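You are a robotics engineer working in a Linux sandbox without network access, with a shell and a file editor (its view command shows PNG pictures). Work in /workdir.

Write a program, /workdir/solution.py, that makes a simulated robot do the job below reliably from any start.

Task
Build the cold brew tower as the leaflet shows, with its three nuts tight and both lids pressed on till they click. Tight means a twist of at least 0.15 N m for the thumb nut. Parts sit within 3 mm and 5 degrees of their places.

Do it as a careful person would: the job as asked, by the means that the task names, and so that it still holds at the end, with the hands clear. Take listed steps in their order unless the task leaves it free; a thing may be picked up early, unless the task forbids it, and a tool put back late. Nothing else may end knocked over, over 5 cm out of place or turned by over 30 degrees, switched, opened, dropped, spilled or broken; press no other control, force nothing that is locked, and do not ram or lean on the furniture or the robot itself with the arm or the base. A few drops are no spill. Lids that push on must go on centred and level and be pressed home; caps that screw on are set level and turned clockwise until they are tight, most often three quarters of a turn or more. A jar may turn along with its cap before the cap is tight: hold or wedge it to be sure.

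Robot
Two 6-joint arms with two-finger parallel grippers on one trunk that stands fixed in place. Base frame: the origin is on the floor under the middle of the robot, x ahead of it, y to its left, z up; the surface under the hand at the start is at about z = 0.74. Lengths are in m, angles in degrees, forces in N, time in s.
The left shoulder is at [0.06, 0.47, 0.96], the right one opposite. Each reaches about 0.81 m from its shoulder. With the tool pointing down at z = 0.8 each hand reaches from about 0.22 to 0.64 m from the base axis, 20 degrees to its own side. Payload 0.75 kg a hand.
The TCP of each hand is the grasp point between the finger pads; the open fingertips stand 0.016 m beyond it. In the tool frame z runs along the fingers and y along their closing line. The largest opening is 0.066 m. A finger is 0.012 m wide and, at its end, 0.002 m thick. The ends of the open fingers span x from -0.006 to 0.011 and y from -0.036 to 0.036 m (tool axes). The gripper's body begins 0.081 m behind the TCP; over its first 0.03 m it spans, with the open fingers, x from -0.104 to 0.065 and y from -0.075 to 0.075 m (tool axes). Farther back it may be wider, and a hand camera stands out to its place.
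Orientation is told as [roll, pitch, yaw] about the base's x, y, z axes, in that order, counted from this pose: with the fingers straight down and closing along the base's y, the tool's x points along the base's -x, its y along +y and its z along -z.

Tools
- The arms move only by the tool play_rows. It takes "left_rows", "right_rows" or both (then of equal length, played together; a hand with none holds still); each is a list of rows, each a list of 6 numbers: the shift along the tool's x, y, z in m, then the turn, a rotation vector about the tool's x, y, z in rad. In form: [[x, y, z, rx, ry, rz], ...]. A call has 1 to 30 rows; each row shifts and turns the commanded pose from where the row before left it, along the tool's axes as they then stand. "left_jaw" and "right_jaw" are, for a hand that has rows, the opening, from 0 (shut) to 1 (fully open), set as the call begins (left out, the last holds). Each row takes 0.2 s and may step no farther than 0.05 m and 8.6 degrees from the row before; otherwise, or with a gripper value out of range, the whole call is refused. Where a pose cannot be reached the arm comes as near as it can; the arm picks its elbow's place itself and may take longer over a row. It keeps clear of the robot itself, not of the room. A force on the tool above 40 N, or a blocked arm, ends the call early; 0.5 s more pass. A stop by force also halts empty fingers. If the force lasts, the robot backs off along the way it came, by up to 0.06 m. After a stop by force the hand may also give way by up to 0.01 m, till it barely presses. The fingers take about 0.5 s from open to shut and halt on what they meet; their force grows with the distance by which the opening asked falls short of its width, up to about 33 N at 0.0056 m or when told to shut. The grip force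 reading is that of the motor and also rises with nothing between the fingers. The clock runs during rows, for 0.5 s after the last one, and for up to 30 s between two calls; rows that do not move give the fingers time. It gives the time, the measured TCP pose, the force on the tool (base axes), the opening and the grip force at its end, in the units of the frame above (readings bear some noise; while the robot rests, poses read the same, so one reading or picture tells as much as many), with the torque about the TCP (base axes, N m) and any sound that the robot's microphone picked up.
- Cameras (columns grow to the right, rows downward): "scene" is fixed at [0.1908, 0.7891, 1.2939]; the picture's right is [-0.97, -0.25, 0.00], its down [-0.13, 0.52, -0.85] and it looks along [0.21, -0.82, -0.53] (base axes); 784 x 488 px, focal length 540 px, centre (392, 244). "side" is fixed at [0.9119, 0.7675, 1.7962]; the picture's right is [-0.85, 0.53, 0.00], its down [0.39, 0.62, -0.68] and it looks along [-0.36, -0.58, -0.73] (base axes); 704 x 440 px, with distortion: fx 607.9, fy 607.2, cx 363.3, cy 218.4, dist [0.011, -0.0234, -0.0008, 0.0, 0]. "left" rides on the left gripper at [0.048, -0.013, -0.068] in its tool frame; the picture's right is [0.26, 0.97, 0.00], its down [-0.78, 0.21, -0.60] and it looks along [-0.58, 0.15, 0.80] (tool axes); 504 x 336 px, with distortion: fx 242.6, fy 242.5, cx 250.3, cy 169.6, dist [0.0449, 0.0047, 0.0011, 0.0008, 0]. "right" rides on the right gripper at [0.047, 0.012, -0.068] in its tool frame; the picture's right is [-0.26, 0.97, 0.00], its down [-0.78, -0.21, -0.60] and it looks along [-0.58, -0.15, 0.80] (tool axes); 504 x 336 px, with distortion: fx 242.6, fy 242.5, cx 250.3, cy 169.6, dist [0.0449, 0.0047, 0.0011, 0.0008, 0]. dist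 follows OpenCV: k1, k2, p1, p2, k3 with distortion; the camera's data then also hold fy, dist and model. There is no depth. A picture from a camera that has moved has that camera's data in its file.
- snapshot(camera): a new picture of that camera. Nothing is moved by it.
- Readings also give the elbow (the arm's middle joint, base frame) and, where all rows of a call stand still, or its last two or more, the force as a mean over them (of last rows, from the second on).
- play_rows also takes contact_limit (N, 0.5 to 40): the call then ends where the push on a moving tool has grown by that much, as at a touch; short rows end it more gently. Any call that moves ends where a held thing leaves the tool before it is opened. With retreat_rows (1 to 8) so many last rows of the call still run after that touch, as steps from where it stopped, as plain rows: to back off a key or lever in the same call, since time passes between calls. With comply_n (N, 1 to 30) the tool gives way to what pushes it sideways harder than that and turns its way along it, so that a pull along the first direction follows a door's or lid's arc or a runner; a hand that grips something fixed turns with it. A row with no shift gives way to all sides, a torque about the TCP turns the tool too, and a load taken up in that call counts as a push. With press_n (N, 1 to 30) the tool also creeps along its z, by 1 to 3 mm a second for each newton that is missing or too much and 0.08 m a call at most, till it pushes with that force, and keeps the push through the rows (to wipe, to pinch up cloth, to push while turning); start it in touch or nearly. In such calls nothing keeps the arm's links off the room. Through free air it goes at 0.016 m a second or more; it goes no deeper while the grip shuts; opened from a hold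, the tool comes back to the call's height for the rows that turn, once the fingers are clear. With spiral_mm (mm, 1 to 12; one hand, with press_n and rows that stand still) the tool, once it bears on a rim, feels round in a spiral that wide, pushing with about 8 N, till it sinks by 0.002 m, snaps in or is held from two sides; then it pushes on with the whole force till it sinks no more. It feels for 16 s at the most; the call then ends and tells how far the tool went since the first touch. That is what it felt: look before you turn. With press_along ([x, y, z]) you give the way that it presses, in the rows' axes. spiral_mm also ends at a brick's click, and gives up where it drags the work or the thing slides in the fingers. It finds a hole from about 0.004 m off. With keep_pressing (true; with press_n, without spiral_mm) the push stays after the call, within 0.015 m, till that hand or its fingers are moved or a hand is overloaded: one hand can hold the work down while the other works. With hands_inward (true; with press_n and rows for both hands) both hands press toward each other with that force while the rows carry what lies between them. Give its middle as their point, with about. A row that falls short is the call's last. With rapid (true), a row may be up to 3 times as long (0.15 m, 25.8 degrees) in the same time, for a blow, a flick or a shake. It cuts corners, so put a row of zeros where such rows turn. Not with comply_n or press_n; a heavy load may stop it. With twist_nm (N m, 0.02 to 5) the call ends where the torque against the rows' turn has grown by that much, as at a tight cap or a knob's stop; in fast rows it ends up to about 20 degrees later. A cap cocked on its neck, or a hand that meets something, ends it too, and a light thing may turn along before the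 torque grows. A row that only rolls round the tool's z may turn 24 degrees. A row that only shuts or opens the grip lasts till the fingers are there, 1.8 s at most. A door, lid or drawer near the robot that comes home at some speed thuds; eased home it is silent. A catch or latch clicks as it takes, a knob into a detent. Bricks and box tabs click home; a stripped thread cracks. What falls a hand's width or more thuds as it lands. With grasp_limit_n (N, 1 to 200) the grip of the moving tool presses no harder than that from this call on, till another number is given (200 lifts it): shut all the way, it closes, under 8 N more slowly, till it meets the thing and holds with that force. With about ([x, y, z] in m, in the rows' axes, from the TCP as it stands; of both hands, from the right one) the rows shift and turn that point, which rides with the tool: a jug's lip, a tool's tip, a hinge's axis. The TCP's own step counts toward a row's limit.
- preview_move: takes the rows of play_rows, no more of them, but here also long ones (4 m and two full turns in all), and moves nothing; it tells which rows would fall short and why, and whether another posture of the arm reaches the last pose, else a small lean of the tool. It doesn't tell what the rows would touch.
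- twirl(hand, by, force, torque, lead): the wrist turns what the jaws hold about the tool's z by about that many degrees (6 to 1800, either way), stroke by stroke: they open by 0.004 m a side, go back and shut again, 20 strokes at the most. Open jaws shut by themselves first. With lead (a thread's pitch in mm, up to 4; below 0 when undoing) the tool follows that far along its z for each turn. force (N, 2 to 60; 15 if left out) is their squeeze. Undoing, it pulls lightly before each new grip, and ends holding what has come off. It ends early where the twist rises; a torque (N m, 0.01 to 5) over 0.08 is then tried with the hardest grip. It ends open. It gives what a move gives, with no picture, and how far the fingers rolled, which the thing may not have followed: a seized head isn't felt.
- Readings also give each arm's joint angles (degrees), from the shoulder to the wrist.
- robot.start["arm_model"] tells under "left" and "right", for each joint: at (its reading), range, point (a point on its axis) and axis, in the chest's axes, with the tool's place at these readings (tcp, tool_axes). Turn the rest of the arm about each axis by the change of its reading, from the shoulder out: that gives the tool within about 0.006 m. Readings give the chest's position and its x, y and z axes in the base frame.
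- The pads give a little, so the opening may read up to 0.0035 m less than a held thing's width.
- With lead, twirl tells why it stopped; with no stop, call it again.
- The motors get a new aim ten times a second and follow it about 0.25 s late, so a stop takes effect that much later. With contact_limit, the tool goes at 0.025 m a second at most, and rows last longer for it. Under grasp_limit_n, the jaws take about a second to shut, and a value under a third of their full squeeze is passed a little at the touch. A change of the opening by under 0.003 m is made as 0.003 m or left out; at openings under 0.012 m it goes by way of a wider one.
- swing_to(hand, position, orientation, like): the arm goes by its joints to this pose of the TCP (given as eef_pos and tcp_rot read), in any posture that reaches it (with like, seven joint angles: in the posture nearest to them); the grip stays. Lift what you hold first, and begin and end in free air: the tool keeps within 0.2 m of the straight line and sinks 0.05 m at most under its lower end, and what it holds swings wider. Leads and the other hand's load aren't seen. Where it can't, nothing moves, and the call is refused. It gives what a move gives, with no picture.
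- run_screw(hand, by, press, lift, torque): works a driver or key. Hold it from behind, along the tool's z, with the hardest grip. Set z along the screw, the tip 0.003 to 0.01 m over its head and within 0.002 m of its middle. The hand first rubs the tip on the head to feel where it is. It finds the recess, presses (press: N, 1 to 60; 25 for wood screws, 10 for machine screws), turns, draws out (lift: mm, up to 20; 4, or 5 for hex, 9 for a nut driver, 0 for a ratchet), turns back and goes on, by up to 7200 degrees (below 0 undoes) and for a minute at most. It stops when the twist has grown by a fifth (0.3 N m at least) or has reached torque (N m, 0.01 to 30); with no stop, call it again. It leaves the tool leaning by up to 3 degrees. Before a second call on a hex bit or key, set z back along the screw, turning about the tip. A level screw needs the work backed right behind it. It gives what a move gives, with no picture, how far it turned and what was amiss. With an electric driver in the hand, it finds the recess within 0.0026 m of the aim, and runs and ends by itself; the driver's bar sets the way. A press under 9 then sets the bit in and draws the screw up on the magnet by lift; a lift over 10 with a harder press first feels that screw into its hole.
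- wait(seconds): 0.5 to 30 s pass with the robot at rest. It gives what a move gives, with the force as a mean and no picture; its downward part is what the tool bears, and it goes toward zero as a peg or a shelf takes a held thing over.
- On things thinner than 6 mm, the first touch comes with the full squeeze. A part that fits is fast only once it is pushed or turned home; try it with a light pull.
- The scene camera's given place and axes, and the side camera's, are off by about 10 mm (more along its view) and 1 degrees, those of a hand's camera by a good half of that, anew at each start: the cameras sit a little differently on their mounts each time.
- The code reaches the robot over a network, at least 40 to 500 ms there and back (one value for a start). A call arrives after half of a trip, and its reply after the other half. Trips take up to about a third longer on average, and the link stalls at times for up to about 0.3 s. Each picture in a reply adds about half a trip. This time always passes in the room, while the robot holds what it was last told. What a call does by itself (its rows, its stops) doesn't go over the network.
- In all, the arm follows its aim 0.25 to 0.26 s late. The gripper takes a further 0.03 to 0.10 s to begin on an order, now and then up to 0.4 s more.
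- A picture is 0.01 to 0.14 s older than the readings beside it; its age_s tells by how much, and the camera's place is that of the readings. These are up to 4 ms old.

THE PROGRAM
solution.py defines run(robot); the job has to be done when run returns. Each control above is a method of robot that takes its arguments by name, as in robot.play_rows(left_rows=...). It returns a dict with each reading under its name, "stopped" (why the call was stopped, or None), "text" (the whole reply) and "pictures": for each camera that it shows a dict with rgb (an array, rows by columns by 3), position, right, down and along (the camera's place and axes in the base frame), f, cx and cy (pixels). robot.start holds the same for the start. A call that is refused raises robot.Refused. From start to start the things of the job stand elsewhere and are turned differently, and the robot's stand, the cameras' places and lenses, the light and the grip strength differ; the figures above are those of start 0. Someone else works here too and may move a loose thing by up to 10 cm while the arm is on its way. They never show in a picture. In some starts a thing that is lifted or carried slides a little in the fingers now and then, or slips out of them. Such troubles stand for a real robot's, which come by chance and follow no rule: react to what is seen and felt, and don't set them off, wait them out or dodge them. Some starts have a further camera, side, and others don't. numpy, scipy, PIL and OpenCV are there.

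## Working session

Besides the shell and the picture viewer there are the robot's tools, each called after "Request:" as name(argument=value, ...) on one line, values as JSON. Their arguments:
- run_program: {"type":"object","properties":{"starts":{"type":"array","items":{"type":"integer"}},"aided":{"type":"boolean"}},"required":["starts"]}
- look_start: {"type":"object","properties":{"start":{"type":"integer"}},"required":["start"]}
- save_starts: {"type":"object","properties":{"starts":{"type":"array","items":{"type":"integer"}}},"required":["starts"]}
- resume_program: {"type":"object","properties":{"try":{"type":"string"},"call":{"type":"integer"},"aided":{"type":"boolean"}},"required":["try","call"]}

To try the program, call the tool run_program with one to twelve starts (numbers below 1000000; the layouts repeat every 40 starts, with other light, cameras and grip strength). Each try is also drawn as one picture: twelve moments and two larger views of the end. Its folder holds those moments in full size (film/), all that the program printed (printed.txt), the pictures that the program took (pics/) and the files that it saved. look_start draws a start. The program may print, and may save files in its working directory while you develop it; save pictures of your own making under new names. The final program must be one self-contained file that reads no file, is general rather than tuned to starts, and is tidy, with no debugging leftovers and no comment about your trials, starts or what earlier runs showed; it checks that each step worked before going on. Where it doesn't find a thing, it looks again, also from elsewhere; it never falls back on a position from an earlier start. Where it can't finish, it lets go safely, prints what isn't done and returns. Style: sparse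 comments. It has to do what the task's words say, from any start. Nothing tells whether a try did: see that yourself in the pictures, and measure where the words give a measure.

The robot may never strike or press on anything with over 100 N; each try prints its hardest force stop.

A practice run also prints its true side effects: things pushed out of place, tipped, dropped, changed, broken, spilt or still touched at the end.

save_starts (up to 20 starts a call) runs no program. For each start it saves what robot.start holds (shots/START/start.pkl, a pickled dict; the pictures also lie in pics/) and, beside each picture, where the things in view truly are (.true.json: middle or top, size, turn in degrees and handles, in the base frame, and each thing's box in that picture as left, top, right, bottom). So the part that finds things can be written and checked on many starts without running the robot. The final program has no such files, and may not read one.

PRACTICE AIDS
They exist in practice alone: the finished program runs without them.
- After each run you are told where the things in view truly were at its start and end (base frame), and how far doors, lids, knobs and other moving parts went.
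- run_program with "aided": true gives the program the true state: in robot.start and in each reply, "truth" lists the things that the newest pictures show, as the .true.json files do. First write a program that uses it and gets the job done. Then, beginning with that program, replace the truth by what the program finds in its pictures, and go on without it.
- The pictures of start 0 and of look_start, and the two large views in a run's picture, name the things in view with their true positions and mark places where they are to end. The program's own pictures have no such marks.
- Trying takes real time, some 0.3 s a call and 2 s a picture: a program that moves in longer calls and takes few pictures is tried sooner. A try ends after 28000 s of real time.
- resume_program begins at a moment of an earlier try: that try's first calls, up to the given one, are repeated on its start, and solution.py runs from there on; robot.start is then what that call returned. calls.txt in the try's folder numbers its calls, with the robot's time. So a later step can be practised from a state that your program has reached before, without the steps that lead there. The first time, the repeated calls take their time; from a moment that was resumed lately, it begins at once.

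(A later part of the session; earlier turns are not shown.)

```bash
cd /workdir; cat src/j_hands.py
```

```text
# ---------------------------------------------------------------- handling parts

STANDING = np.array([2.5 * MM, 2.5 * MM, 1.5 * MM, 0, 0, 3 * DEG])
LEANING = np.array([0, 0, 0, 2 * DEG, 2 * DEG, 0])
BETWEEN_ARMS = np.repeat([2.5 * MM, 0.35 * DEG], 3)
PER_VIEW = np.repeat([1.2 * MM, 0.2 * DEG], 3)
SLIDES = [(0, 1), (0, 2.5), (12 * DEG, 1.5), (-12 * DEG, 1.5), (26 * DEG, 1.5), (-26 * DEG, 1.5), (0, 5)]


def surface(thing):
    return thing.outside[::1 + len(thing.shape.skin) // 30]


def share_of(found, sought):
    return found.sum() / max(sought.sum(), 1)


def at_rest(thing):
    return STANDING + LEANING * (thing.name == "needle" or lean(thing.pose) > DEG)


class Hands(Bench):
    """Looking closely, taking parts up and setting them down."""

    def viewpoints(self, arm, centre, count, slants, distances, gain, shun=()):
        """One or two postures whose views together leave least doubt; gain gives a view's information matrix."""
        space, pool = self.space(arm), []
        for azimuth, slant, distance in itertools.product(range(0, 360, 15), slants, distances):
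            q = joints(arm.hand, sighting(arm, centre, azimuth * DEG, slant * DEG, distance, low=self.rng.uniform(12, 21) * DEG))
            fresh = q is not None and all(np.abs(q - other).max() > 14 * DEG for other in shun)
            if fresh and comfort(q[None]) > 0.3 and space.clearance(q, False) > 0.022:
                pool.append((q, gain(arm.glimpse(q))))
        if not pool:
            return []
        postures, gains = map(np.array, zip(*pool))
        picks = np.array(list(itertools.combinations(range(len(pool)), min(count, len(pool)))))
        doubt = np.trace(np.linalg.inv(gains[picks].sum(1) + np.eye(gains.shape[1])), axis1=1, axis2=2) + 0.03
        effort = np.abs(postures[picks] - arm.q).max(2).mean(1) + np.ptp(postures[picks], axis=1).max(1)

        @functools.cache
        def reachable(index):
            try:
                return bool(space.route(postures[index], PARKED[arm.hand], False))
            except NoWay:
                return False

        order = np.argsort(doubt * (1 + 0.1 * effort) * self.rng.uniform(1, 1.1, len(picks)))
        say('viewpoints', len(pool), 'doubt', round(doubt[order[0]], 3), 'best', round(doubt.min(), 3)) if gains.shape[1] > 3 else 0  #D
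        return next((list(postures[pick]) for pick in picks[order] if all(map(reachable, pick))), [])

    def views_from(self, arm, postures):
        views = []
        for q in sorted(postures, key=lambda q: np.abs(q - arm.q).max()):
            with contextlib.suppress(NoWay):
                if np.abs(q - arm.q).max() > 1.5 * DEG:
                    self.travel(arm, q)
                else:
                    arm.wait(0.8)
                views.append(arm.look())
        return views

    def watch(self, arm, thing, count, slants):
        """Views that tell where a thing is."""
        probes, others = surface(thing), set(self.known()) - {thing}

        def gain(view):
            ray = probes.mean(0) - view.eye
            return in_sight(view, probes, others).mean() ** 2 * (np.eye(3) - np.outer(unit(ray), unit(ray))) / (ray @ ray)

        arm.open_wide()
        distances = 0.11 + thing.shape.height / 2 + thing.shape.radius + np.array([0.02, 0.06, 0.12, 0.2])
        return self.views_from(arm, self.viewpoints(arm, probes.mean(0), count, slants, distances, gain))

    def nearest_arm(self, place):
        return min(self.arms, key=lambda arm: norm(place - SHOULDER[arm.hand]))

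    def in_tower(self, place):
        return norm(place[:2] - self.built[0].place[:2]) < 0.09

    def inspect(self, thing):
        """Close views of a loose part, which is searched for if it has moved."""
        for enough in (0.7, 0.62, 0.55):
            if thing.astray:
                self.search(thing)
            arm = self.nearest_arm(thing.place)
            self.park(arm.partner)
            steep = thing.fallen or not (thing.shape.glass or self.in_tower(thing.place))
            if not self.in_tower(thing.place):
                self.unseen = [(*thing.place[:2], 0, 0.1, 0, thing.top - 0.015)]
            views = self.watch(arm, thing, 2, (25, 40, 55) if steep else (45, 60, 70))
            self.unseen, was = [], thing.seat
            score = likeness(thing, views, self.things, at_rest(thing))
            say('inspect', thing.name, round(score, 2), (thing.place - was[:3, 3]) * 1000, thing.place * 1000); keep('inspect', views, [thing], self)  #D
            if score > enough:
                return views
            thing.seat, thing.astray = was, True
        raise Trouble(f"the {thing.name} can't be made out")

    def rise_over(self, place):
        """How far a part has to be lifted from a place to be clear of what is round it."""
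        if not self.in_tower(place):
            return 0.07
        return max(part.top for part in self.built) + 0.014 - place[2]

    def slide_for(self, thing, target):
        """How far a part may be left to go by itself: a shelf far down the rods, or the needle onto its side."""
        return 0.036 * (thing.name == "shelf" and self.rise_over(target[:3, 3]) > 0.1 or thing.name == "needle" and lean(target) > 1)

    def plan(self, arm, thing, target):
        """The grip with which an arm best takes a part and brings it to a target: mark, grip and way down to the part."""
        best, shelf = (0.0, None, None), thing.name == "shelf"
        bottom = thing.outside[:, 2].min()
        floor = bottom - (0.01 if bottom > self.built[0].place[2] + 0.011 else 2 * MM * thing.fallen)
        pad = PAD + 3 * MM * UP * (thing.fallen and not thing.shape.glass)
        for grip in grips_for(thing):
            here = self.space(arm, [thing], width=self.opening(thing, grip), other=False)
            there = self.space(arm, [thing], width=min(grip.opening, grip.width + 7 * MM), other=False)
            for tilt, spin in itertools.product(grip.tilts, range(0, 120, 5 if shelf else 120)):
                seat = seat_in(arm, grip, tilt, pad) @ frame(turn(2, spin * DEG))
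                put = best_way(there, target, seat, self.rise_over(target[:3, 3]), shelf, self.slide_for(thing, target))
                worth = put.mark * grip.worth
                if worth > best[0]:
                    take = best_way(here, thing.pose, seat, self.rise_over(thing.place), shelf)
                    mark = min(worth, 0.8 * take.mark + 0.2 * worth, 1.25 * take.mark)
                    if mark > best[0] and lowest(arm, take.tool, self.opening(thing, grip)) > floor:
                        best = mark, grip, take
        return best

    def opening(self, thing, grip):
        return min(grip.opening, grip.width + (9 if self.in_tower(thing.place) else 12 if thing.fallen else 30) * MM)

    def reach_for(self, arm, thing, seat, views):
        """Puts the open fingers round a part, after a last look from just above it; tells whether they got down."""
        rise = thing.top - carry(thing.pose @ inverse(seat), PAD)[2] + 0.02
        arm.line(shifted(thing.pose @ inverse(seat), rise * UP))
        view, was = arm.look(), thing.seat
        share, _ = fit(thing, [view], self.things, at_rest(thing))
        score = likeness(thing, [view, *views], self.things, 0.5 * at_rest(thing))
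        say('last look', round(share, 2), round(score, 2), (thing.place - was[:3, 3]) * 1000); keep('last', [view], [thing], self)  #D
        if share < (0.2 if thing.shape.glass else 0.35) or score < 0.5:
            thing.seat = was
            raise Trouble(f"the {thing.name} has moved")
        goal = thing.pose @ inverse(seat)
        arm.settle(shifted(goal, (rise - 0.009) * UP), 0.7 * MM, 4, PAD)
        arm.line(goal, 0.04)
        for _ in range(3):
            miss = carry(arm.pose, PAD) - carry(goal, PAD)
            say('reach', miss * 1000, arm.force)  #D
            blocked = arm.force[2] > 9 - 2.5 * (miss[2] > 1.2 * MM)
            if blocked or norm(miss * [1, 1, 0.7]) < 1.2 * MM:
                break
            arm.settle(goal, 0.0, 1)
        return not blocked

    def grasp(self, arm, thing, grip, way, views):
        seat, opening = inverse(way.tool) @ thing.pose, self.opening(thing, grip)
        self.park(arm.partner)
        arm.jaws(opening)
        self.travel(arm, way.path[0])
        caught = self.reach_for(arm, thing, seat, views) or self.reach_for(arm, thing, seat, [])
        if caught:
            arm.jaws(0, grip.force)
            say('grip', round(arm.width * 1000, 1), (carry(arm.pose, PAD) - carry(thing.pose @ inverse(seat), PAD)) * 1000)  #D
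            caught = max(grip.width - 4.5 * MM, 0.7 * MM) < arm.width < grip.width + 2.5 * MM
        if not caught:
            arm.snags.append(arm.pose)
            arm.jaws(opening)
            raise Trouble(f"the {thing.name} wasn't caught")
        if thing.name == "shelf" and thing.home is None:
            thing.home = thing.place
        thing.seat = inverse(arm.pose) @ thing.pose
        thing.seat[1, 3] = (thing.seat[1, 3] + seat[1, 3]) / 2
        thing.holder, arm.load, arm.grip = arm, thing, grip

    def take(self, arm, thing, grip, way, views):
        self.grasp(arm, thing, grip, way, views)
        arm.line(shifted(arm.pose, self.rise_over(thing.place) * UP), 0.06)
        self.regard(arm, arm.look())

    def regard(self, arm, own, others=()):
        """Measures how a part sits in the hand and moves the other arm's views onto it; gives the plays used, if it succeeds."""
        load, views, fits = arm.load, [own, *others], []
        undo, usual = remember([load, *others]), 0.5 if load.shape.glass else 0.85
        pitch_shows = bool(others) or load.shape.radius > 0.01
        was = load.seat  #D
        for pitch, scale in (slide for slide in SLIDES if pitch_shows or not slide[0]):
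            load.seat = frame(turn(1, pitch), PAD) @ shifted(load.seat, -PAD)
            plays = [Play(load, scale * in_hand(load) * [1, 1, 1, 1, pitch_shows, 1]), Play(load, BETWEEN_ARMS, others)]
            seek(plays[:1], [load], [own], self.things)
            if others:
                seek([Play(load, in_hand(load) * [0, 0, 0, 0.7, 1.6, 0.7]), plays[1]], [load], others, self.things)
                seek(plays[:1], [load], [own], self.things, [0.3 / scale])
            for view in others:
                plays.append(Play(load, PER_VIEW, [view]))
                seek(plays[-1:], [load], [view], self.things, [0.8])
            found, sought = refine(plays, [load], views, self.things)
            marks = (found[0] / usual + 5) / (sought[0] + 5)
            cost = 0.004 * sum(norm(play.used) ** 2 for play in plays) + 0.02 * scale + 0.15 * abs(pitch)
            fits.append((marks.mean() - cost, marks.min(), plays, remember([load, *others])))
            undo()
            if marks.min() > 0.85:
                break
        _, worst, plays, redo = max(fits, key=lambda entry: entry[0])
        if worst > 0.55:
            redo()
        d = inverse(was) @ load.seat; say('in hand', len(fits), np.array([f[0] for f in fits]), round(worst, 2), sought[0], 'pad', (carry(inverse(d), carry(inverse(was), PAD)) - carry(inverse(was), PAD)) * -1000, 'foot', d[:3, 3] * 1000, np.degrees(to_rotvec(load.seat[:3, :3] @ was[:3, :3].T)), round(arm.width * 1000, 1), 'arms', plays[1].used[:3] * 2.5); others or keep('hand', views, [load], self)  #D
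        return plays if worst > 0.55 else []

    def way_in(self, arm, target, tool=None):
        """The way down that brings the load to a target: the best one, or the one near a pose of the tool."""
        load, rise, slide = arm.load, self.rise_over(target[:3, 3]), self.slide_for(arm.load, target)
        space = self.space(arm, width=min(arm.grip.opening, arm.width + 7 * MM), load=False, other=False)
        if tool is None:
            return best_way(space, target, load.seat, rise, load.name == "shelf", slide)
        return way_down(space, aligned(tool, load, target), rise, slide)

    def let_go(self, arm, back=()):
        """Opens the fingers a little and draws them straight up and off the part."""
        load, pose = arm.load, arm.load.pose
        arm.unload(pose)
        arm.jaws(min(arm.grip.opening, arm.width + 9 * MM))
        if len(back):
            arm.follow(back)
        arm.line(shifted(arm.pose, 0.012 * UP), 0.04)
        clear = max(load.top, load.place[2] + self.rise_over(load.place) - 0.014) + 0.028
        arm.line(shifted(arm.pose, max(clear - arm.pose[2, 3], 0.01) * UP))
        arm.ahead = []

    def places_for(self, thing, radius):
        """Free places where a part may be set down, some way apart, the nearest first."""
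        spots, places = self.free_spots(radius + 0.02, [thing]), []
        if thing.home is not None and self.room_at(thing.home[None], [thing])[0] > radius:
            places.append(thing.home)
        for spot in spots[np.argsort(norm(spots - thing.place))]:
            if all(norm(spot - place) > 0.03 for place in places):
                places.append(spot)
        return places[:16]

    def rests_for(self, thing):
        """The poses in which a part may be stood on the table, and those in which it may be laid on it."""
        shape, upright = thing.shape, turn(2, bearing(thing.pose[:, 0]))
        return ([frame(upright, place) for place in self.places_for(thing, shape.radius) if thing.name != "needle"],
                [shifted(lying(thing.name, bearing(SHOULDER[self.nearest_arm(place).hand] - place)), place)
                 for place in self.places_for(thing, max(shape.radius, shape.height / 2)) if thing.name in FALLEN])

    def set_down(self, arm, wished=()):
        load = arm.load
        turns = range(0, 120, 10 if load.name == "shelf" else 120)
        for least, rest in (pair for rests in (wished, *self.rests_for(load)) for pair in itertools.product((0.6, 0.2), rests)):
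            way = max((self.way_in(arm, rest @ frame(turn(2, angle * DEG))) for angle in turns), key=lambda way: way.mark)
            if way.mark > least:
                target = way.tool @ load.seat
                self.travel(arm, way.path[0])
                arm.ahead = way.path
                others = self.watch(arm.partner, load, 1, (60, 75))
                self.regard(arm, arm.look(), others)
                way = self.way_in(arm, target, way.tool)
            if way.mark > least:
                self.make_room(arm, way.path)
                arm.line(shifted(way.tool, (way.short + 0.008) * UP))
                arm.line(shifted(way.tool, (way.short - 1.5 * MM) * UP), 0.025)
                self.let_go(arm)
                load.seat = frame(target[:3, :3], [*load.place[:2], target[2, 3]])
                say('set down', load.name, load.place * 1000, round(np.degrees(lean(target))))  #D
                return
        raise Trouble(f"no place to set the {load.name} down")

    def best_plan(self, thing, target):
        return max(((*self.plan(arm, thing, target), arm) for arm in self.arms), key=lambda plan: plan[0])

    def relay(self, thing, target, views):
        """Moves a part to a pose from which it can be brought to its target."""
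        was, options = thing.seat, []
        for rests in self.rests_for(thing):
            for rest in rests[:6 if thing.fallen else None]:
                if sum(option[0] > 0.4 for option in options) > 1:
                    break
                thing.seat = rest
                onward, thing.seat = self.best_plan(thing, target)[0], was
                if onward > 0.25:
                    mark, *plan = self.best_plan(thing, rest)
                    options.append((min(mark, onward), rest, plan))
        mark, rest, plan = max(options, key=lambda option: option[0], default=(0, None, None))
        say('relay', thing.name, mark, mark and (rest[:3, 3], lean(rest) / DEG))  #D
        if mark < 0.15:
            raise Trouble(f"no grip for the {thing.name}")
        grip, way, arm = plan
        self.take(arm, thing, grip, way, views)
        self.set_down(arm, [rest])

    def loose(self, name):
        return [thing for thing in self.things if thing.name == name and thing not in self.built]

    def fetch(self, name, target):
        """Takes a loose part up so that it can be brought to a target; gives the arm that holds it."""
        for thing in self.loose(name):
            if thing.holder:
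                return thing.holder
        for _ in range(3):
            if not self.loose(name):
                self.take_stock(target[:3, 3], 2.0, 18)
            loose = self.loose(name)
            for thing in sorted(loose, key=lambda thing: norm(thing.place - target[:3, 3]) - thing.astray):
                views = self.inspect(thing)
                mark, grip, way, arm = self.best_plan(thing, target)
                say('plan', name, arm.hand, round(mark, 2), grip and (round(grip.aside, 4), round(np.degrees(lean(way.tool @ frame(DOWN)))), round(grip.height, 4), np.degrees(way.path[-1]).round()))  #D
                if mark > 0.25:
                    self.take(arm, thing, grip, way, views)
                    return arm
            if loose:
                self.relay(thing, target, views)
        raise Trouble(f"no {name} can be had")

    def back_out(self, arm):
        """Leaves a place that was entered from the side."""
        if arm.way_out is not None:
            goal, arm.way_out = arm.pose @ frame(None, arm.way_out), None
            arm.line(goal, 0.05)

    def get_clear(self, arm):
        """Draws an arm up out of a tight place, as far as it must or can."""
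        pose, path, space = arm.pose, [arm.q], Space(arm, [], self.leaflet)
        low, room = arm.load.place if arm.load else pose[:3, 3] - 0.016 * UP, min(space.clearance(arm.q), 0.012)
        for height in np.arange(0.005, self.rise_over(low) if self.in_tower(low) else 0.86 - pose[2, 3], 0.005):
            q = joints(arm.hand, shifted(pose, height * UP), path[-1])
            if q is None or leeway(q) < min(leeway(path[0]), 0) - DEG or space.clearance(q) < room - 2 * MM:
                break
            path.append(q)
        if len(path) > 1:
            arm.follow(path[1:], 0.05)
```

```bash
cd /workdir; cat src/g_find.py src/i_grips.py; cat dev/var_pre.py
```

```text
# ---------------------------------------------------------------- finding parts

# Rims to look for, as radius and height above the table; a painted circle on the part; and its hue. Lengths in mm.
MARKS = {"base": ([(75, 20)], (42, 20), (0.14, -0.48)),
         "shelf": ([(67.9, 23), (16.9, 23)], (35, 8), (0.14, -0.48)),
         "sleeve": ([(8.8, 100), (4.7, 100)], (7, 95), (0.24, -0.36)),
         "nut": ([(12.3, 17), (10.3, 20)], (7, 17.1), (0.22, -0.82)),
         "coaster": ([(29.2, 17), (26.4, 17)], (15, 10), (0.23, -0.3)),
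         "brown lid": ([(25.8, 20), (7.8, 20)], (17, 16), (0.35, -0.4)),
         "pale lid": ([(29.8, 20), (3.2, 20)], (17, 16), (0.07, -0.33)),
         "needle": ([(8, 92), (11, 29)], (4, 89), (0.78, 0)),
         "filter": ([(18.5, 7), (6.3, 63)], (12, 4), (-0.03, 0.05)),
         "beaker": ([(24.2, 63), (25.1, 43), (25.1, 33), (25.1, 23)], (25, 30), (-0.1, -0.04)),
         "cup": ([(22.4, 67), (22.9, 57), (22.5, 23)], (23, 53), (0.13, -0.2)),
         "tank": ([(28, 76), (29, 57), (29, 52), (28, 20)], (29, 56), (-0.22, 0.12))}
ON_TABLE = np.array([3 * MM, 3 * MM, 2.5 * MM, 0, 0, 0])
ASKEW = np.array([MM, MM, 3 * MM, 5 * DEG, 5 * DEG, 0])
CELL = 1.5 * MM


def circle(radius, count):
    return np.array([radius * heading(k * 2 * np.pi / count) for k in range(count)])


def white_of(views):
    pixels = np.vstack([view.rgb[::4, ::4].reshape(-1, 3) for view in views]).astype(float)
    return np.median(pixels[pixels.sum(1) >= np.percentile(pixels.sum(1), 88)], 0)


def colours_at(points, views, things, own=None):
    """Per view and point: brightness and hue (red and blue against green), all as logarithms; nan where hidden."""
    logs = np.array([np.log((view.sample(view.rgb, view.project(points)) + 1.0) / view.arm.white) for view in views])
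    logs[~np.array([in_sight(view, points, things, own) for view in views])] = np.nan
    return np.dstack([logs[..., 1], logs[..., ::2] - logs[..., 1:2]])


def unexplained(view, things):
    """The part of a picture that shows neither a hand nor a known thing."""
    pixels = np.dstack(np.meshgrid(*(np.arange(2, size, 4) for size in view.rgb.shape[1::-1])))
    rays = np.pad(view.straightened(pixels), ((0, 0), (0, 1)), constant_values=1)
    mask = np.uint8(~behind_hands(view, carry(view.pose, 0.3 * rays))).reshape(pixels.shape[:2])
    for thing in things:
        for x, y, _, radius, low, high in thing.shape.rings:
            corners = view.project(carry(thing.seen_in(view), np.vstack([circle(radius, 12) + [x, y, z] for z in (low, high)])))
            if np.ptp(corners, axis=0).max() < 400:
                cv2.fillConvexPoly(mask, cv2.convexHull(np.int32(corners / 4)), 0)
    return cv2.resize(cv2.erode(mask, np.ones((3, 3)), borderValue=0), view.rgb.shape[1::-1]).astype(np.float32)


def level_edges(masks, grid):
    """The edges that the views agree on in a level plane, as complex numbers with twice their direction."""
    total, weights = 0, 3
    for view, mask in masks.items():
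        pixels, rays = view.project(grid), view.eye - grid
        weight = view.sample(mask, pixels) * (np.maximum(rays[..., 2], 0) / norm(rays) ** 2) ** 2
        image = view.sample(view.tones, pixels)
        edge = ((cv2.Sobel(image, -1, 1, 0, scale=1 / 8) + 1j * cv2.Sobel(image, -1, 0, 1, scale=1 / 8)) ** 2).sum(2)
        contrast = np.sqrt(np.abs(edge)) + 1e-6
        total, weights = total + weight * edge / (contrast * (contrast + 8)), weights + weight
    return total / weights


def roundness(edges, radius, width):
    steps = np.arange(-int(radius / CELL) - 4, int(radius / CELL) + 5)
    offset = np.add.outer(1j * steps, steps) * CELL
    weight = np.exp(-0.5 * ((np.abs(offset) - radius) / width) ** 2)
    kernel = weight * np.exp(2j * np.angle(offset)) / weight.sum()
    return cv2.filter2D(edges.real, -1, kernel.real) + cv2.filter2D(edges.imag, -1, kernel.imag)


def nearest_views(thing, views, count=6):
    outside = carry(thing.pose, thing.shape.skin[::3])
    worth = [in_sight(view, outside, []).mean() / norm(view.eye - thing.place) for view in views]
    return [views[i] for i in np.argsort(worth)[::-1][:count] if worth[i] > 0]


def turn_onto_posts(thing, views):
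    """Turns the base or a shelf so that its rods or small holes lie where its face is most unlike itself."""
    face = (thing.shape.rings[thing.shape.rings[:, 3] > 0.05, 5].max() + 0.3 * MM) * UP
    colours = colours_at(carry(thing.seat, circle(0.055, 180) + face), views, [])
    unlike = np.minimum(norm(colours - np.nanmedian(colours.reshape(-1, 3), 0)), 0.6).reshape(-1, 60)
    profile = ndimage.gaussian_filter1d(np.nansum(unlike, 0) / (np.isfinite(unlike).sum(0) + 1), 1, mode="wrap")
    thing.seat = thing.seat @ frame(turn(2, 2 * DEG * profile.argmax()))


def likeness(thing, views, things, spread=ON_TABLE):
    """Fits a thing to the views; tells how well its edges and hue agree with them: about 1 if they do."""
    views = nearest_views(thing, views)
    if not views:
        return 0.0
    share, count = fit(thing, views, things, spread)
    _, (radius, z), hue = MARKS[thing.name]
    probes, skin = circle(radius * MM, 16) + z * MM * UP, thing.shape.skin
    if thing.fallen:
        probes = np.vstack([probes, skin[np.abs(skin[:, 2] - z * MM) < 0.013]])
    colours = colours_at(carry(thing.pose, probes), views, [thing, *things], thing)
    if np.isnan(colours).all() or count < 25:
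        return 0.0
    seen = np.nanmedian(colours.reshape(-1, 3), 0)[1:]
    hue = np.multiply(hue, np.clip(seen @ hue / np.dot(hue, hue), 1, 4 if thing.name in ("cup", "tank") else 1))
    off = norm(seen - hue) / (0.15 + 0.2 * norm(hue))
    if thing.name == "beaker" or thing.name == "filter" and thing.fallen:
        off = min(off, 0.8)  # these take on the colours round them
    return share / (0.42 if thing.shape.glass else 0.72) / (1 + off**2 / 2)


def overlap(one, two):
    """The share of the least distance between two parts on the table by which these are nearer."""
    return 1 - norm((one.middle - two.middle)[:2]) / (one.shape.radius + two.shape.radius - 6 * MM)


def peaks_of(score, count, size):
    peaks = np.argwhere(score == ndimage.maximum_filter(score, size))
    return map(tuple, peaks[np.argsort(-score[tuple(peaks.T)])][:count])


def standing_seats(name, edges_at, grid, count):
    width = (1.6 if SHAPES[name].glass else 1.05) * MM
    score = sum(roundness(edges_at(z), radius * MM, width) for radius, z in MARKS[name][0])
    return [frame(None, grid[peak] + {"base": 0, "shelf": 15}.get(name, 3) * MM * UP) for peak in peaks_of(score, count, 15)]


def fallen_seats(name, kind, edges_at, grid, count):
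    """Where edges run across a fallen part's axis at both its ends, and along it at both its sides."""
    shape, grid, pad = SHAPES[name], grid[::2, ::2], 45
    arcs = np.radians([140, 160, 180, 200, 220] + [-30, 0, 30] * shape.glass)
    rims = sorted((z * UP + radius * heading(angle) for _, _, radius, z in shape.rims for angle in arcs), key=lambda p: p[2])
    groups = [(1, half) for half in np.array_split(rims, 2)] + [
        (-1, [[0, side * radius, z] for _, _, radius, low, high in shape.walls for z in spaced(low, high, 0.006)]) for side in (-1, 1)]
    padded = functools.cache(lambda z: np.pad(ndimage.gaussian_filter(edges_at(z), 0.8).astype(np.complex64), pad))

    def support(sign, points, angle):
        points = carry(lying(name, angle, kind), points)
        cells, levels = pad + np.rint(points[:, :2] / CELL).astype(int), 3 + 3 * np.rint(points[:, 2] / 3 / MM)
        total = sum(padded(z)[row::2, column::2][:len(grid), :grid.shape[1]] for (column, row), z in zip(cells, levels))
        return np.clip(0.015 + sign * (total * np.exp(-2j * angle)).real / len(points), 0, 0.25)

    angles = np.radians(range(0, 360, 6))
    scores = np.array([np.prod([support(*group, angle) for group in groups], 0) for angle in angles])
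    return [shifted(lying(name, angles[peak[0]], kind), grid[peak[1:]] + 3 * MM * UP)
            for peak in peaks_of(scores, count, (25, 9, 9))]


def find(names, views, known, low, high, level=TABLE + 3 * MM, askew=False, fallen=False):
    """Those of the named parts that the views show between two corners at a level, besides the known ones."""
    grid = np.dstack(np.meshgrid(*(np.arange(a, b, CELL) for a, b in zip(low, high)), [level - 3 * MM]))
    found = []
    for glass in (False, True):
        wanted = [name for name in names if SHAPES[name].glass == glass]
        masks = {view: unexplained(view, known + found) for view in views if wanted}
        edges_at = functools.cache(lambda z: level_edges(masks, grid + z * MM * UP))
        guesses = []
        for name in dict.fromkeys(wanted):
            count = wanted.count(name) + (6 if glass else 4)
            seats = standing_seats(name, edges_at, grid, count)
            if fallen and name == "nut":
                seats += [seat @ frame(DOWN, SHAPES[name].height * UP) for seat in seats]
            for kind in range(len(FALLEN.get(name, ())) * fallen):
                seats += fallen_seats(name, kind, edges_at, grid, 3 * count)
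            for seat in seats:
                thing = Thing(name, seat)
                if name in ("base", "shelf") and nearest_views(thing, views):
                    turn_onto_posts(thing, nearest_views(thing, views))
                spread = ON_TABLE + [0, 0, 0, 0, 0, 3 * DEG * (name in ("base", "shelf"))]
                odd = askew or thing.fallen
                if odd:
                    likeness(thing, views, known + found, spread + ASKEW)
                guesses.append((likeness(thing, views, known + found, spread + odd * ASKEW / 3) - 0.15 * odd, thing))
        say('guesses', [(round(s, 2), t.name, (t.middle * 1000).round().tolist(), round(np.degrees(lean(t.pose))), round(np.degrees(bearing(t.pose[:, 2])))) for s, t in sorted(guesses, key=lambda guess: -guess[0])[:4]]) if fallen and guesses else 0  #D
        for score, thing in sorted(guesses, key=lambda guess: -guess[0]):
            if score > 0.55 and thing.name in wanted and all(overlap(thing, other) < 0.8 * askew for other in known + found):
                wanted.remove(thing.name)
                found.append(thing)
    return found


# ---------------------------------------------------------------- choosing grips

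PAD = np.array([2.5, 0, 10]) * MM
Grip = collections.namedtuple("Grip", "aside height width opening force tilts worth", defaults=[0] * 7)
Way = collections.namedtuple("Way", "mark tool path short", defaults=[0.0])


def grips(aside, height, width, opening, force, tilts, worth=1.0):
    """Ways to hold a part: where the pads' middle lies from its axis and above its foot, and the jaws' widths, in mm."""
    return [Grip(side * MM, height * MM, width * MM, opening * MM, force, np.radians(tilts), worth) for side in {aside, -aside}]


GRIPS = {"coaster": grips(0, 12, 58.4, 66, 12, range(30, 56, 5)),
         "beaker": (grips(0, 46, 50.5, 64, 12, range(70, 81, 5)) + grips(0, 52, 50.5, 64, 12, (70, 80), 0.8)
                    + grips(23.5, 58.5, 4, 16, 15, (40, 45, 50), 0.55) + grips(23.5, 60.5, 4, 16, 15, (55, 60), 0.45)),
         "brown lid": grips(15.5, 18, 21, 29, 20, range(9, 14)) + grips(0, 15, 51.8, 66, 15, (20, 35, 50)),
         "cup": (grips(0, 48, 46, 60, 12, range(65, 81, 5)) + grips(0, 57, 46, 60, 12, (60, 70, 80), 0.8)
                 + grips(21.5, 62.5, 4, 16, 15, (40, 45, 50), 0.55) + grips(21.5, 64.5, 4, 16, 15, (55, 60), 0.45)),
         "filter": grips(0, 57, 12.6, 30, 15, range(20, 71, 10)),
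         "sleeve": grips(0, 74, 18, 36, 20, range(35, 76, 10)) + grips(0, 84, 18, 36, 20, range(35, 76, 10), 0.8),
         "shelf": (grips(42, 1.5, 52, 66, 200, (5, 10, 15, 22, 28)) + grips(42, 4, 52, 66, 200, (3, 35), 0.75)
                   + grips(42, 8.5, 52, 66, 200, (5, 20, 35), 0.4)),
         "nut": grips(0, 10.2, 25, 42, 15, range(0, 51, 10)),
         "tank": grips(0, 54, 58, 66, 12, range(20, 66, 10)),
         "pale lid": grips(0, 15, 59.8, 66, 20, range(15, 56, 10)),
         "needle": grips(0, 86, 16, 34, 15, range(20, 71, 10))}


def grips_for(thing):
    usual = GRIPS[thing.name]
    return usual + [usual[0]._replace(tilts=np.radians(range(45, 141, 10)), worth=0.7)] * int(thing.fallen)


def seat_in(arm, grip, tilt, pad=PAD):
    """The pose in the tool of a part that is held upright."""
    axes = aim(0.0, tilt)
    return inverse(frame(axes, [0, grip.aside, grip.height] - axes @ (pad + arm.fingers)))


def lowest(arm, tool, opening):
    return carry(tool, arm.body(True, opening, False)[-1])[:, 2].min()


def comfort(path):
    """About 1 for a path that stays well off the joints' ends, the stretched elbow and the straight wrist."""
    bent = np.abs(path[:, 4]).min() * (np.ptp(np.sign(path[:, 4])) == 0)
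    return min(((path - LOWEST) / [10, 10, 18, 10, 10, 10]).min(), ((HIGHEST - path) / [10, 7, 10, 10, 10, 10]).min(),
               (bent - 8 * DEG) / 12) / DEG


def way_down(space, tool, rise, slide=0.0):
    """The tool's way straight down to a pose, or short of it where the load may slide the rest.

    Its mark is above 0 where it will do and about 1 where it is good."""
    path = trace(space.hand, shifted(tool, spaced(rise, 0, 0.06)[:, None] * UP))
    if path is None or comfort(path) < 0 or abs(tool[2, 1]) > 0.27:
        return Way(-9.0, tool, None)
    ease, above, ways = min(comfort(path), 1.5), min(map(space.clearance, path[::-1][1:3]), default=1), []
    snags = sum(np.less(apart(tool, snag), [0.03, 35 * DEG]).all() for snag in space.snags)
    for short in np.arange(0, slide + MM, 0.012):
        room = min(above, space.clearance(joints(space.hand, shifted(tool, short * UP), path[-1]))) / (9 * MM)
        mark = min(ease, room, 1) * (1 + 0.1 * (ease + min(room, 2) - np.abs(path[:, 3]).max() / 2 - 4 * abs(tool[2, 1])))
        ways.append(Way(mark * 0.55**snags * (1 - short / 0.14), tool, path, short))
        if room >= min(ease, above / (9 * MM), 1):
            break
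    return max(ways, key=lambda way: way.mark)


def best_way(space, pose, seat, rise, threefold=False, slide=0.0):
    """The best way down to a part that is to sit so in the tool, over the turns that leave the part the same."""
    def best(turns):
        ways = [way_down(space, tool, rise, slide) for tool in pose @ frame(turn(2, np.radians(turns))) @ inverse(seat)]
        return max(zip(ways, turns), key=lambda pair: pair[0].mark)

    way, angle = best(range(0, 360, 120 if threefold else 6))
    return way if threefold or not -0.3 < way.mark < 1 else best(range(angle - 4, angle + 5))[0]


def aligned(tool, load, target):
    """The pose near the tool's in which it holds its load at the target."""
    spin = bearing((inverse(target) @ tool @ load.seat)[:, 0])
    return target @ frame(turn(2, spin - wrap(spin, 120 * DEG) * (load.name == "shelf"))) @ inverse(load.seat)


def in_hand(thing):
    """The twists by which a held thing may differ from what is known."""
    back = inverse(thing.seat)
    shifts, turns = back[:3, :3] * [1.5 * MM, MM, 1.5 * MM], back[:3, :3] * [1.2 * DEG, 3 * DEG, 1.2 * DEG]
    return np.block([[shifts, np.cross(carry(back, PAD), turns.T).T], [np.zeros((3, 3)), turns]])
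_old=Builder.relate
def relate(self, arm, step, own, others):
    if others:
        self.refit_tower([own,*others]); own.locate()
    return _old(self,arm,step,own,others)
Builder.relate=relate
```

```bash
cd /workdir; cat src/h_bench.py; cat src/e_parts.py; cat dev/harness.py dev/mk.sh dev/final.sh dev/full.py dev/r1.py dev/ed.py
```

```text
# ---------------------------------------------------------------- the bench

LEAFLET_AHEAD = np.array([0.79, -0.08, 0.87]), unit(np.array([0.87, 0, -0.5]))
KIT = collections.Counter(list(SHAPES) + 5 * ["sleeve"] + ["shelf", "nut", "nut"])
FLOORS = {"base": 0.02, "shelf": 0.008}
UNSEEN = [(0.48, -0.02, 0, 0.27, 0, 0.985), (0.7, 0, 0, 0.75, 0, 0.85)]


class Bench:
    """The arms, what is known of the things before them, and ways of looking."""

    def __init__(self, robot):
        self.arms = self.left, self.right = [Arm(robot, hand) for hand in SHOULDER]
        self.left.partner, self.right.partner = self.right, self.left
        self.leaflet, self.unseen = LEAFLET_AHEAD, UNSEEN
        self.things, self.built = [], []
        self.rng = np.random.default_rng(0)

    def space(self, arm, without=(), **options):
        rings = [ring for thing in self.things if not thing.holder and thing not in without for ring in thing.rings()]
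        return Space(arm, self.unseen + rings, self.leaflet, **options)

    def known(self):
        return [thing for thing in self.things if not thing.astray]

    def travel(self, arm, q, speed=0.18):
        if q is None:
            raise Trouble(f"out of the {arm.hand} arm's reach")
        for corner in self.space(arm).route(arm.q, q)[1:]:
            arm.go(corner, speed)

    def park(self, arm):
        if np.abs(arm.q - PARKED[arm.hand]).max() > 3 * DEG:
            self.travel(arm, PARKED[arm.hand])

    def make_room(self, arm, path):
        """Keeps a path free for an arm; tells whether the other had to leave for it."""
        body, other, arm.ahead = arm.body(True), self.space(arm).other, []
        crowded = min(other.query(np.vstack(posed(arm.hand, q, body)))[0].min() for q in path) < 0.008
        if crowded:
            say('making room')  #D
            self.park(arm.partner)
        arm.ahead = path
        return crowded

    def wake(self):
        for arm in self.arms:
            arm.swing(arm.q - [0, max(0.02, (1.06 - arm.pose[2, 3]) / 0.45), 0, 0, 0, 0])
        for arm in self.arms:
            self.park(arm)

    def calibrate(self):
        views = []
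        for attempt in range(3):
            for arm in self.arms:
                for q in telling_poses(arm, self.space(arm), self.leaflet[0], 7 if attempt else 12, self.rng):
                    self.travel(arm, q)
                    views.append(arm.look())
                self.park(arm)
            try:
                self.leaflet = calibrate(self.arms, views, self.leaflet)
                break
            except Trouble:
                if attempt == 2:
                    raise
        for arm in self.arms:
            own = [view for view in views if view.arm is arm]
            arm.white, arm.fingers = white_of(own), finger_offset(own)

    def survey(self, spots, count, earlier=()):
        """Pictures, from as many sides as may be, of places on the table."""
        known = [thing for thing in self.known() if thing.shape.height > 0.08]

        def gain(view):
            rays = view.eye - spots
            return np.minimum(in_sight(view, spots, known) * np.maximum(rays[:, 2], 0) ** 0.5 / norm(rays) ** 2.5 / 12, 1)

        pool = []
        for arm in self.arms:
            space = self.space(arm, other=False)
            for spot, (swing, slant, distance) in zip(self.rng.choice(spots, 30 * count), self.rng.uniform(
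                    [-45, 5, 0.2], [45, 55, 0.45], (30 * count, 3))):
                azimuth = bearing(spot - SHOULDER[arm.hand]) + swing * DEG
                q = joints(arm.hand, sighting(arm, spot, azimuth, slant * DEG, distance, low=5 * DEG))
                if q is not None and leeway(q) > 4 * DEG and q[4] > 12 * DEG and space.clearance(q, False) > 0.03:
                    pool.append((arm, q, gain(arm.glimpse(q))))
        covered, chosen, views = sum(map(gain, earlier), np.zeros(len(spots))), [], list(earlier)
        while pool and len(chosen) < count:
            arm, q, more = pool.pop(int(np.argmin([np.exp(-covered - more).sum() for _, _, more in pool])))
            covered += more
            chosen.append((arm, q))
            pool = [entry for entry in pool if entry[0] is not arm or np.abs(entry[1] - q).max() > 12 * DEG]
        for arm in self.arms:
            tour = [q for owner, q in chosen if owner is arm]
            if tour:
                self.park(arm.partner)
            while tour:
                self.travel(arm, tour.pop(int(np.argmin([np.abs(q - arm.q).max() for q in tour]))))
                views.append(arm.look())
        return views

    def take_stock(self, centre, reach, count, earlier=()):
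        """Looks over the table round a point, for parts that have left their places and for those that are missing."""
        spots = np.array(list(itertools.product(np.arange(0.25, 0.8, 0.04), np.arange(-0.74, 0.66, 0.04), (0.76, 0.82))))
        beside = np.abs(spots[:, 1] - self.leaflet[0][1]) > 0.2
        spots = spots[(((spots - self.leaflet[0]) @ self.leaflet[1] < 0) | beside) & (norm(spots[:, :2] - centre[:2]) < reach)]
        views = self.survey(spots, count, earlier)
        doubtful = [thing for thing in self.things if thing.astray]
        sure = self.known()
        doubtful += [thing for thing in sure if thing not in self.built and norm(thing.place[:2] - centre[:2]) < reach
                     and likeness(Thing(thing.name, thing.seat), views, set(sure) - {thing}) < 0.5]
        sure = [thing for thing in sure if thing not in doubtful]
        found, table = [], (spots.min(0)[:2] - 0.04, spots.max(0)[:2] + 0.04)

        def wanted():
            return list((KIT - collections.Counter(thing.name for thing in sure + found)).elements())

        found += find(wanted(), views, sure, *table, fallen=bool(doubtful))
        for board in self.built if doubtful else ():
            if board.name in FLOORS:
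                level = board.place[2] + FLOORS[board.name]
                found += find(wanted(), views, [thing for thing in sure if abs(thing.place[2] - level) < 0.006],
                              board.place[:2] - 0.08, board.place[:2] + 0.08, level)
        for level in TRAY + np.array([0, -10, 10] if doubtful else [4, -7]) * MM:
            found += find([name for name in wanted() if not SHAPES[name].glass], views, sure + found, *table, level, bool(doubtful))
        say('stock', reach, 'doubt', [t.name for t in doubtful], 'wanted', wanted() if sure else '', 'found', [(t.name, (t.place * 1000).round().tolist()) for t in found] if sure else len(found))  #D
        keep('stock', views[len(earlier):], found or self.things[:1], self); dump_stock(self, views, spots)  #D
        for new in found:
            old = min((thing for thing in doubtful if thing.name == new.name),
                      key=lambda thing: norm(thing.place - new.place), default=None)
            if old:
                doubtful.remove(old)
                old.seat, old.astray = new.seat, False
            else:
                self.things.append(new)
        return views

    def search(self, thing):
        """Finds a part that isn't where it was: first near that place, then all over the table."""
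        thing.astray, views = True, []
        for reach, count in ((0.16, 7), (0.25, 8), (2.0, 16)):
            views = self.take_stock(thing.place, reach, count, views)
            if not thing.astray:
                return
        raise Trouble(f"the {thing.name} is nowhere to be seen")

    def missing(self):
        return KIT - collections.Counter(thing.name for thing in self.things)

    def prepare(self):
        """Finds the arms' errors, the parts and the bare mat."""
        views = []
        for count in (18, 10, 10, 10):
            if self.missing():
                views = self.take_stock(self.leaflet[0], 2.0, count, views)
                self.built = [thing for thing in self.things if thing.name == "base"]
                self.unseen = UNSEEN[len(self.built):]
        if not self.built:
            raise Trouble("the base is nowhere to be seen")
        self.unseen = []
        self.map_mat(views)

    def map_mat(self, views):
        """For points on the table: how far the bare mat reaches round them."""
        base = self.built[0]
        grid = np.dstack(np.meshgrid(np.arange(0.18, 0.7, 0.005), np.arange(-0.4, 0.35, 0.005), [base.place[2]]))
        points = grid.reshape(-1, 3)
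        colours = np.ma.median(np.ma.masked_invalid(colours_at(points, views, self.things)), 0)
        distance = norm(points - base.place)
        mat = np.ma.median(colours[(distance > 0.08) & (distance < 0.1)], 0)
        unlike = (norm(np.ma.filled((colours - mat) * [0.25, 1, 1], 0)) > 0.15) & (distance > 0.08)
        unlike = ndimage.binary_opening(unlike.reshape(grid.shape[:2]), np.ones((3, 3)))
        self.mat = points, ndimage.distance_transform_edt(np.pad(~unlike, 1))[1:-1, 1:-1].ravel() * 0.005

    def room_at(self, points, without):
        """How far points on the table are from all that stands about."""
        rings = [ring for thing in self.things if thing not in without and not thing.holder for ring in thing.rings()]
        return gap_to_rings(points, np.array(rings) * [1, 1, 0, 1, 0, 1] - [0, 0, 1, 0, 0, 0])

    def free_spots(self, radius, without):
        points, bare = self.mat
        points = points[bare > radius]
        return points[self.room_at(points, without) > radius]


# ---------------------------------------------------------------- parts

class Shape:
    """Upright rings (x, y, inner radius, outer radius, low, high), and the edges by which they are seen.

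    rims are circles (x, y, radius, height), walls are cylinders (x, y, radius, low, high) seen by their outline."""

    def __init__(self, rings, rims, walls, opaque):
        self.rings, self.rims = np.reshape(rings, (-1, 6)), np.reshape(rims, (-1, 4))
        self.walls, self.opaque = np.reshape(walls, (-1, 5)), np.reshape(opaque, (-1, 6))
        self.radius, self.height = self.rings[:, [3, 5]].max(0, initial=0)
        self.glass = not len(self.opaque)

    def __add__(self, other):
        return Shape(*(np.vstack(pair) for pair in zip(self.lists(), other.lists())))

    def lists(self):
        return self.rings, self.rims, self.walls, self.opaque

    def at(self, place):
        x, y, z = place
        return Shape(*(rows + by for rows, by in zip(self.lists(), (
            [x, y, 0, 0, z, z], [x, y, 0, z], [x, y, 0, z, z], [x, y, 0, 0, z, z]))))

    def skin(self):
        return np.array([[x, y, z] + r * heading(a) for x, y, _, r, low, high in self.rings
                         for z in spaced(low, high, 0.012) for a in spaced(0, 2 * np.pi, min(1.6, 0.011 / r))[1:]])


def turned(rings, rims, opaque=None):
    """A round shape, from rings (inner, outer, low, high) and rims (radius, height) in mm; glass has no opaque rings."""
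    rings, rims, opaque = (np.pad(np.reshape(rows, (-1, size)) * MM, ((0, 0), (2, 0)))
                           for rows, size in ((rings, 4), (rims, 2), (rings if opaque is None else opaque, 4)))
    return Shape(rings, rims, rings[rings[:, 5] - rings[:, 4] > 4.5 * MM][:, [0, 1, 3, 4, 5]], opaque)


POSTS = np.array([0.055 * heading(k * 120 * DEG) for k in range(3)])
ROD = turned([(0, 3, 20, 235)], [(2.3, 235)])
PLATE = turned([(0, 75, 4, 16), (30.3, 75, 16, 20)], [(75, 4.3), (75, 20), (30.3, 20), (30.3, 16.5)])
BOARD = turned([(16.7, 68, 0, 8)], [(67.9, 0.2), (67.9, 8), (16.7, 0.3), (16.9, 7.5)],
               [(16.7, 68, 0, 7), (16.7, 48, 7, 8), (62, 68, 7, 8)])
HOLE = turned([], [(3.6, 7), (4.6, 8)], [(4.6, 7, 7, 8)])
SHAPES = {
    "base": sum(map(ROD.at, POSTS), PLATE),
    "shelf": sum(map(HOLE.at, POSTS), BOARD),
    "sleeve": turned([(3.5, 9, 0, 95)], [(8.9, 0.5), (8.8, 95), (4.7, 95)]),
    "nut": turned([(0, 7.8, 0, 4.7), (0, 12.3, 4.7, 13.7), (0, 10.3, 13.7, 17.1)], [(7.8, 0.2), (12.3, 4.8), (12.3, 13.7), (10.3, 17.1)]),
    "coaster": turned([(0, 29, 0, 9.5), (26, 29, 9.5, 13)], [(28.9, 0.5), (28.9, 13), (26, 13), (25.8, 9.7)]),
    "beaker": turned([(0, 25, 0, 3), (23, 25, 3, 60)], [(24.2, 60), (25.1, 40.5), (25.1, 30.3), (25.1, 20), (23.5, 3.5)], []),
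    "brown lid": turned([(7.8, 23.2, 0, 10), (7.8, 25.9, 10, 16)], [(23.2, 2.6), (25.9, 10), (25.8, 16), (7.8, 16)]),
    "cup": turned([(0, 15.4, 0, 21), (21, 23, 21, 64)], [(22.4, 64), (22.9, 56), (22.9, 50.2), (22.5, 21.5), (15, 1)], []),
    "filter": turned([(0, 18.5, 0, 4), (0, 2.1, 4, 50), (0, 6.3, 50, 62)], [(18.5, 4.2), (6.3, 49.8), (6.3, 61.3)]),
    "tank": turned([(0, 15.5, 0, 16), (27, 29.1, 16, 72)], [(28, 72), (29, 58), (29, 54), (29, 50), (29, 46), (28, 16.5)], []),
    "pale lid": turned([(3.2, 27.2, 0, 10), (3.2, 29.9, 10, 16)], [(27.2, 2.6), (29.9, 10), (29.8, 16), (3.2, 16)]),
    "needle": turned([(0, 2.5, 0, 76), (0, 8, 76, 89)], [(8.1, 76), (8, 89)])}
# How far a part may lean when it has fallen over, in degrees, and how high its foot then lies, in mm.
FALLEN = {"beaker": [(90, 25)], "cup": [(90, 23), (68, 14.3)], "tank": [(90, 29), (47, 11.5)], "sleeve": [(90, 9)],
          "nut": [(90, 12.3), (46, 5.6)], "filter": [(102, 18.3)], "needle": [(87, 3.5)]}
YELLOW = {"shelf": 0.45, "sleeve": 0.34, "nut": 0.7, "coaster": 0.33}


def lean(pose):
    return np.arccos(np.clip(pose[2, 2], -1, 1))


def lying(name, angle, kind=0):
    """The pose of a fallen part whose middle is over the origin and whose top points towards an angle."""
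    slant, foot = np.multiply(FALLEN[name][kind], [DEG, MM])
    return frame(turn(2, angle) @ turn(1, slant), foot * UP - heading(angle) * np.sin(slant) * SHAPES[name].height / 2)


class Thing:
    """A part, or a stand-in that covers some parts; its seat is its pose in the room, or in the tool that holds it."""

    def __init__(self, name, seat, shape=None, covers=()):
        self.name, self.seat, self.shape, self.covers = name, seat, shape or SHAPES[name], set(covers)
        self.holder, self.astray, self.home = None, False, None

    @property
    def pose(self):
        return self.holder.pose @ self.seat if self.holder else self.seat

    @property
    def place(self):
        return self.pose[:3, 3]

    @property
    def middle(self):
        return carry(self.pose, self.shape.height / 2 * UP)

    @property
    def fallen(self):
        return lean(self.pose) > 38 * DEG

    @property
    def outside(self):
        return carry(self.pose, self.shape.skin)

    @property
    def top(self):
        return self.outside[:, 2].max()

    def seen_in(self, view):
        return view.tools[self.holder.hand] @ self.seat if self.holder else self.seat

    def rings(self):
        """Upright rings that cover it, even where it leans."""
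        if self.astray:
            return np.array([[*self.place[:2], 0, 0.1 + self.shape.radius, 0, TRAY + self.shape.height]])
        x, y, inner, outer, low, high = self.shape.rings.T
        ends = [carry(self.pose, np.column_stack([x, y, z])) for z in (low, high)]
        lean = norm(self.pose[:2, 2])
        sway, rise = lean * (high - low) / 2, lean * outer
        return np.column_stack([(ends[0] + ends[1])[:, :2] / 2, np.where(inner > 0, inner - sway, -1), outer + sway,
                                np.minimum(*ends)[:, 2] - rise, np.maximum(*ends)[:, 2] + rise])


# ================================================================ DEV HARNESS (not in the final program)
import sys as _sys, types as _types, pickle as _pickle, time as _time, traceback as _tb, os as _os
np.set_printoptions(precision=2, suppress=True, linewidth=200)
_mod = _sys.modules.setdefault('sol', _types.ModuleType('sol'))
def _register():
    for _k, _v in list(globals().items()):
        if isinstance(_v, type) and _v.__module__ in (globals().get('__name__'), 'builtins', 'sol') and _k[0] != '_' and _v.__name__ == _k:
            try: _v.__module__ = 'sol'; setattr(_mod, _k, _v)
            except TypeError: pass
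class Rec:
    def __init__(s, robot):
        s.r = robot; s.start = robot.start; s.Refused = getattr(robot, 'Refused', Exception); s.n = 0; s.log = []; s.t = robot.start.get('time', 0); s.truth = robot.start.get('truth')
    def __getattr__(s, name):
        if name.startswith('__'): raise AttributeError(name)
        f = getattr(s.r, name)
        def call(**kw):
            s.n += 1
            try: o = f(**kw)
            except Exception as e:
                say('REFUSED', name, repr(e)[:300]); raise
            s.t = o.get('time', s.t)
            if 'truth' in o: s.truth = o['truth']
            s.log.append((s.n, name, kw, {k: v for k, v in o.items() if k not in ('pictures', 'text')}))
            odd = {k: v for k, v in o.items() if v is not None and name != 'snapshot' and k not in ('text', 'time', 'pictures', 'truth', 'taken', 'taken ', 'chest position', 'chest axes', 'stops so far', 'truth') and not k.startswith(('left_', 'right_')) and 'joints allow' not in k}
            if odd: say('ODD', name, str(odd)[:260])
            return o
        return call
    def __reduce__(s): return (type(None), ())
MAX_TROUBLE, MAX_REAL, T0 = 8, 11000, _time.time()
REC = None; LINES = []; KEEP = []
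def say(*a):
    LINES.append(f"[{REC.n if REC else 0} {REC.t if REC else 0:.0f} {_time.time() - T0:.0f}] " + ' '.join(str(x) for x in a))
    if REC and a and str(a[0]) == 'TROUBLE' and sum(' TROUBLE ' in l for l in LINES) > MAX_TROUBLE or REC and _time.time() - T0 > MAX_REAL and str(a[0]) != 'real' and not str(a[0]).startswith('Traceback'): raise KeyboardInterrupt('dev cap')
    if not REC: print(LINES[-1])
    elif len(LINES) % 10 == 0: open('say.txt', 'w').write('\n'.join(LINES) + '\n')
def save(name, obj):
    _register(); _pickle.dump(obj, open(name + '.pkl', 'wb'))
def harnessed(fn):
    def run(robot):
        global REC
        REC = Rec(robot); t = _time.time()
        try: fn(REC)
        except BaseException: say(_tb.format_exc()); print(_tb.format_exc()[-300:])
        finally:
            say('real', round(_time.time() - t), 'cpu', round(_time.process_time()))
            open('say.txt', 'w').write('\n'.join(LINES) + '\n'); save('calls', REC.log); save('keep', KEEP); print(LINES[-1])
    return run
def keep(tag, views, things, b):
    if not things or not views: return
    KEEP.append((len(LINES), tag, [(v.arm.hand, _png(v), v.pose, v.tools, v.widths) for v in views],
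                 [(t.name, t.seat, t.holder and t.holder.hand, t.shape if t.name == 'tower' else None) for t in things],
                 [(t.name, t.seat, t.holder and t.holder.hand) for t in b.things if t not in things], REC and REC.truth))
def restore(robot, path, n=0):
    _register()
    b = _pickle.load(open(path, 'rb')); robot.n = getattr(b, 'call_no', n)
    for a in b.arms: a.robot = robot; a.__dict__.setdefault('way_out', None); a.__dict__.setdefault('snags', [])
    for t in b.things: t.shape = SHAPES[t.name]; t.__dict__.setdefault('covers', set()); t.__dict__.setdefault('home', None)
    return b
def checkpoint(b, name):
    b.call_no = REC.n; say('CHECKPOINT', name); save('cp_' + name, b)
    open('say.txt', 'w').write('\n'.join(LINES) + '\n')
def dump_stock(b, views, spots):
    for v in views: v.__dict__.pop('tones', None)
    if b.built: save(f'stock{REC.n}', (b, views, spots, REC.truth))
def start_no(): return int(_os.getcwd().split('start')[-1])
def _png(v):
    if not hasattr(v, 'png'): v.png = cv2.imencode('.jpg', v.rgb, [cv2.IMWRITE_JPEG_QUALITY, 97, cv2.IMWRITE_JPEG_SAMPLING_FACTOR, cv2.IMWRITE_JPEG_SAMPLING_FACTOR_444])[1]
    return v.png
#!/bin/sh
cd /workdir; (cat src/*.py dev/harness.py; for f in "$@"; do cat dev/$f; done) > solution.py; python3 -m py_compile solution.py
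#!/bin/sh
cd /workdir; cat src/*.py | grep -v '#D$' > solution.py; python3 -m py_compile solution.py
run = harnessed(run)
def steps_from(path, indices):
    def go(robot):
        b = restore(robot, path)
        for a in b.arms: a.read(robot.start)
        try:
            for i in indices:
                checkpoint(b, str(i)); say('=====', LEAFLET[i].name)
                b.carry_out(LEAFLET[i])
            checkpoint(b, 'end')
        except Exception as e: say('STOPPED', repr(e))
        b.finish()
    return harnessed(go)
def sub(p,*pairs):
    if isinstance(pairs[0],str): pairs=list(zip(pairs[::2],pairs[1::2]))
    p='/workdir/src/'+p;s=open(p).read()
    for a,b in pairs:
        assert s.count(a)==1,(s.count(a),a)
        s=s.replace(a,b)
    open(p,'w').write(s)
def between(p,a,b,new):
    p='/workdir/src/'+p;s=open(p).read();i=s.index(a);j=s.index(b,i) if b else len(s)
    open(p,'w').write(s[:i]+new+s[j:])
```

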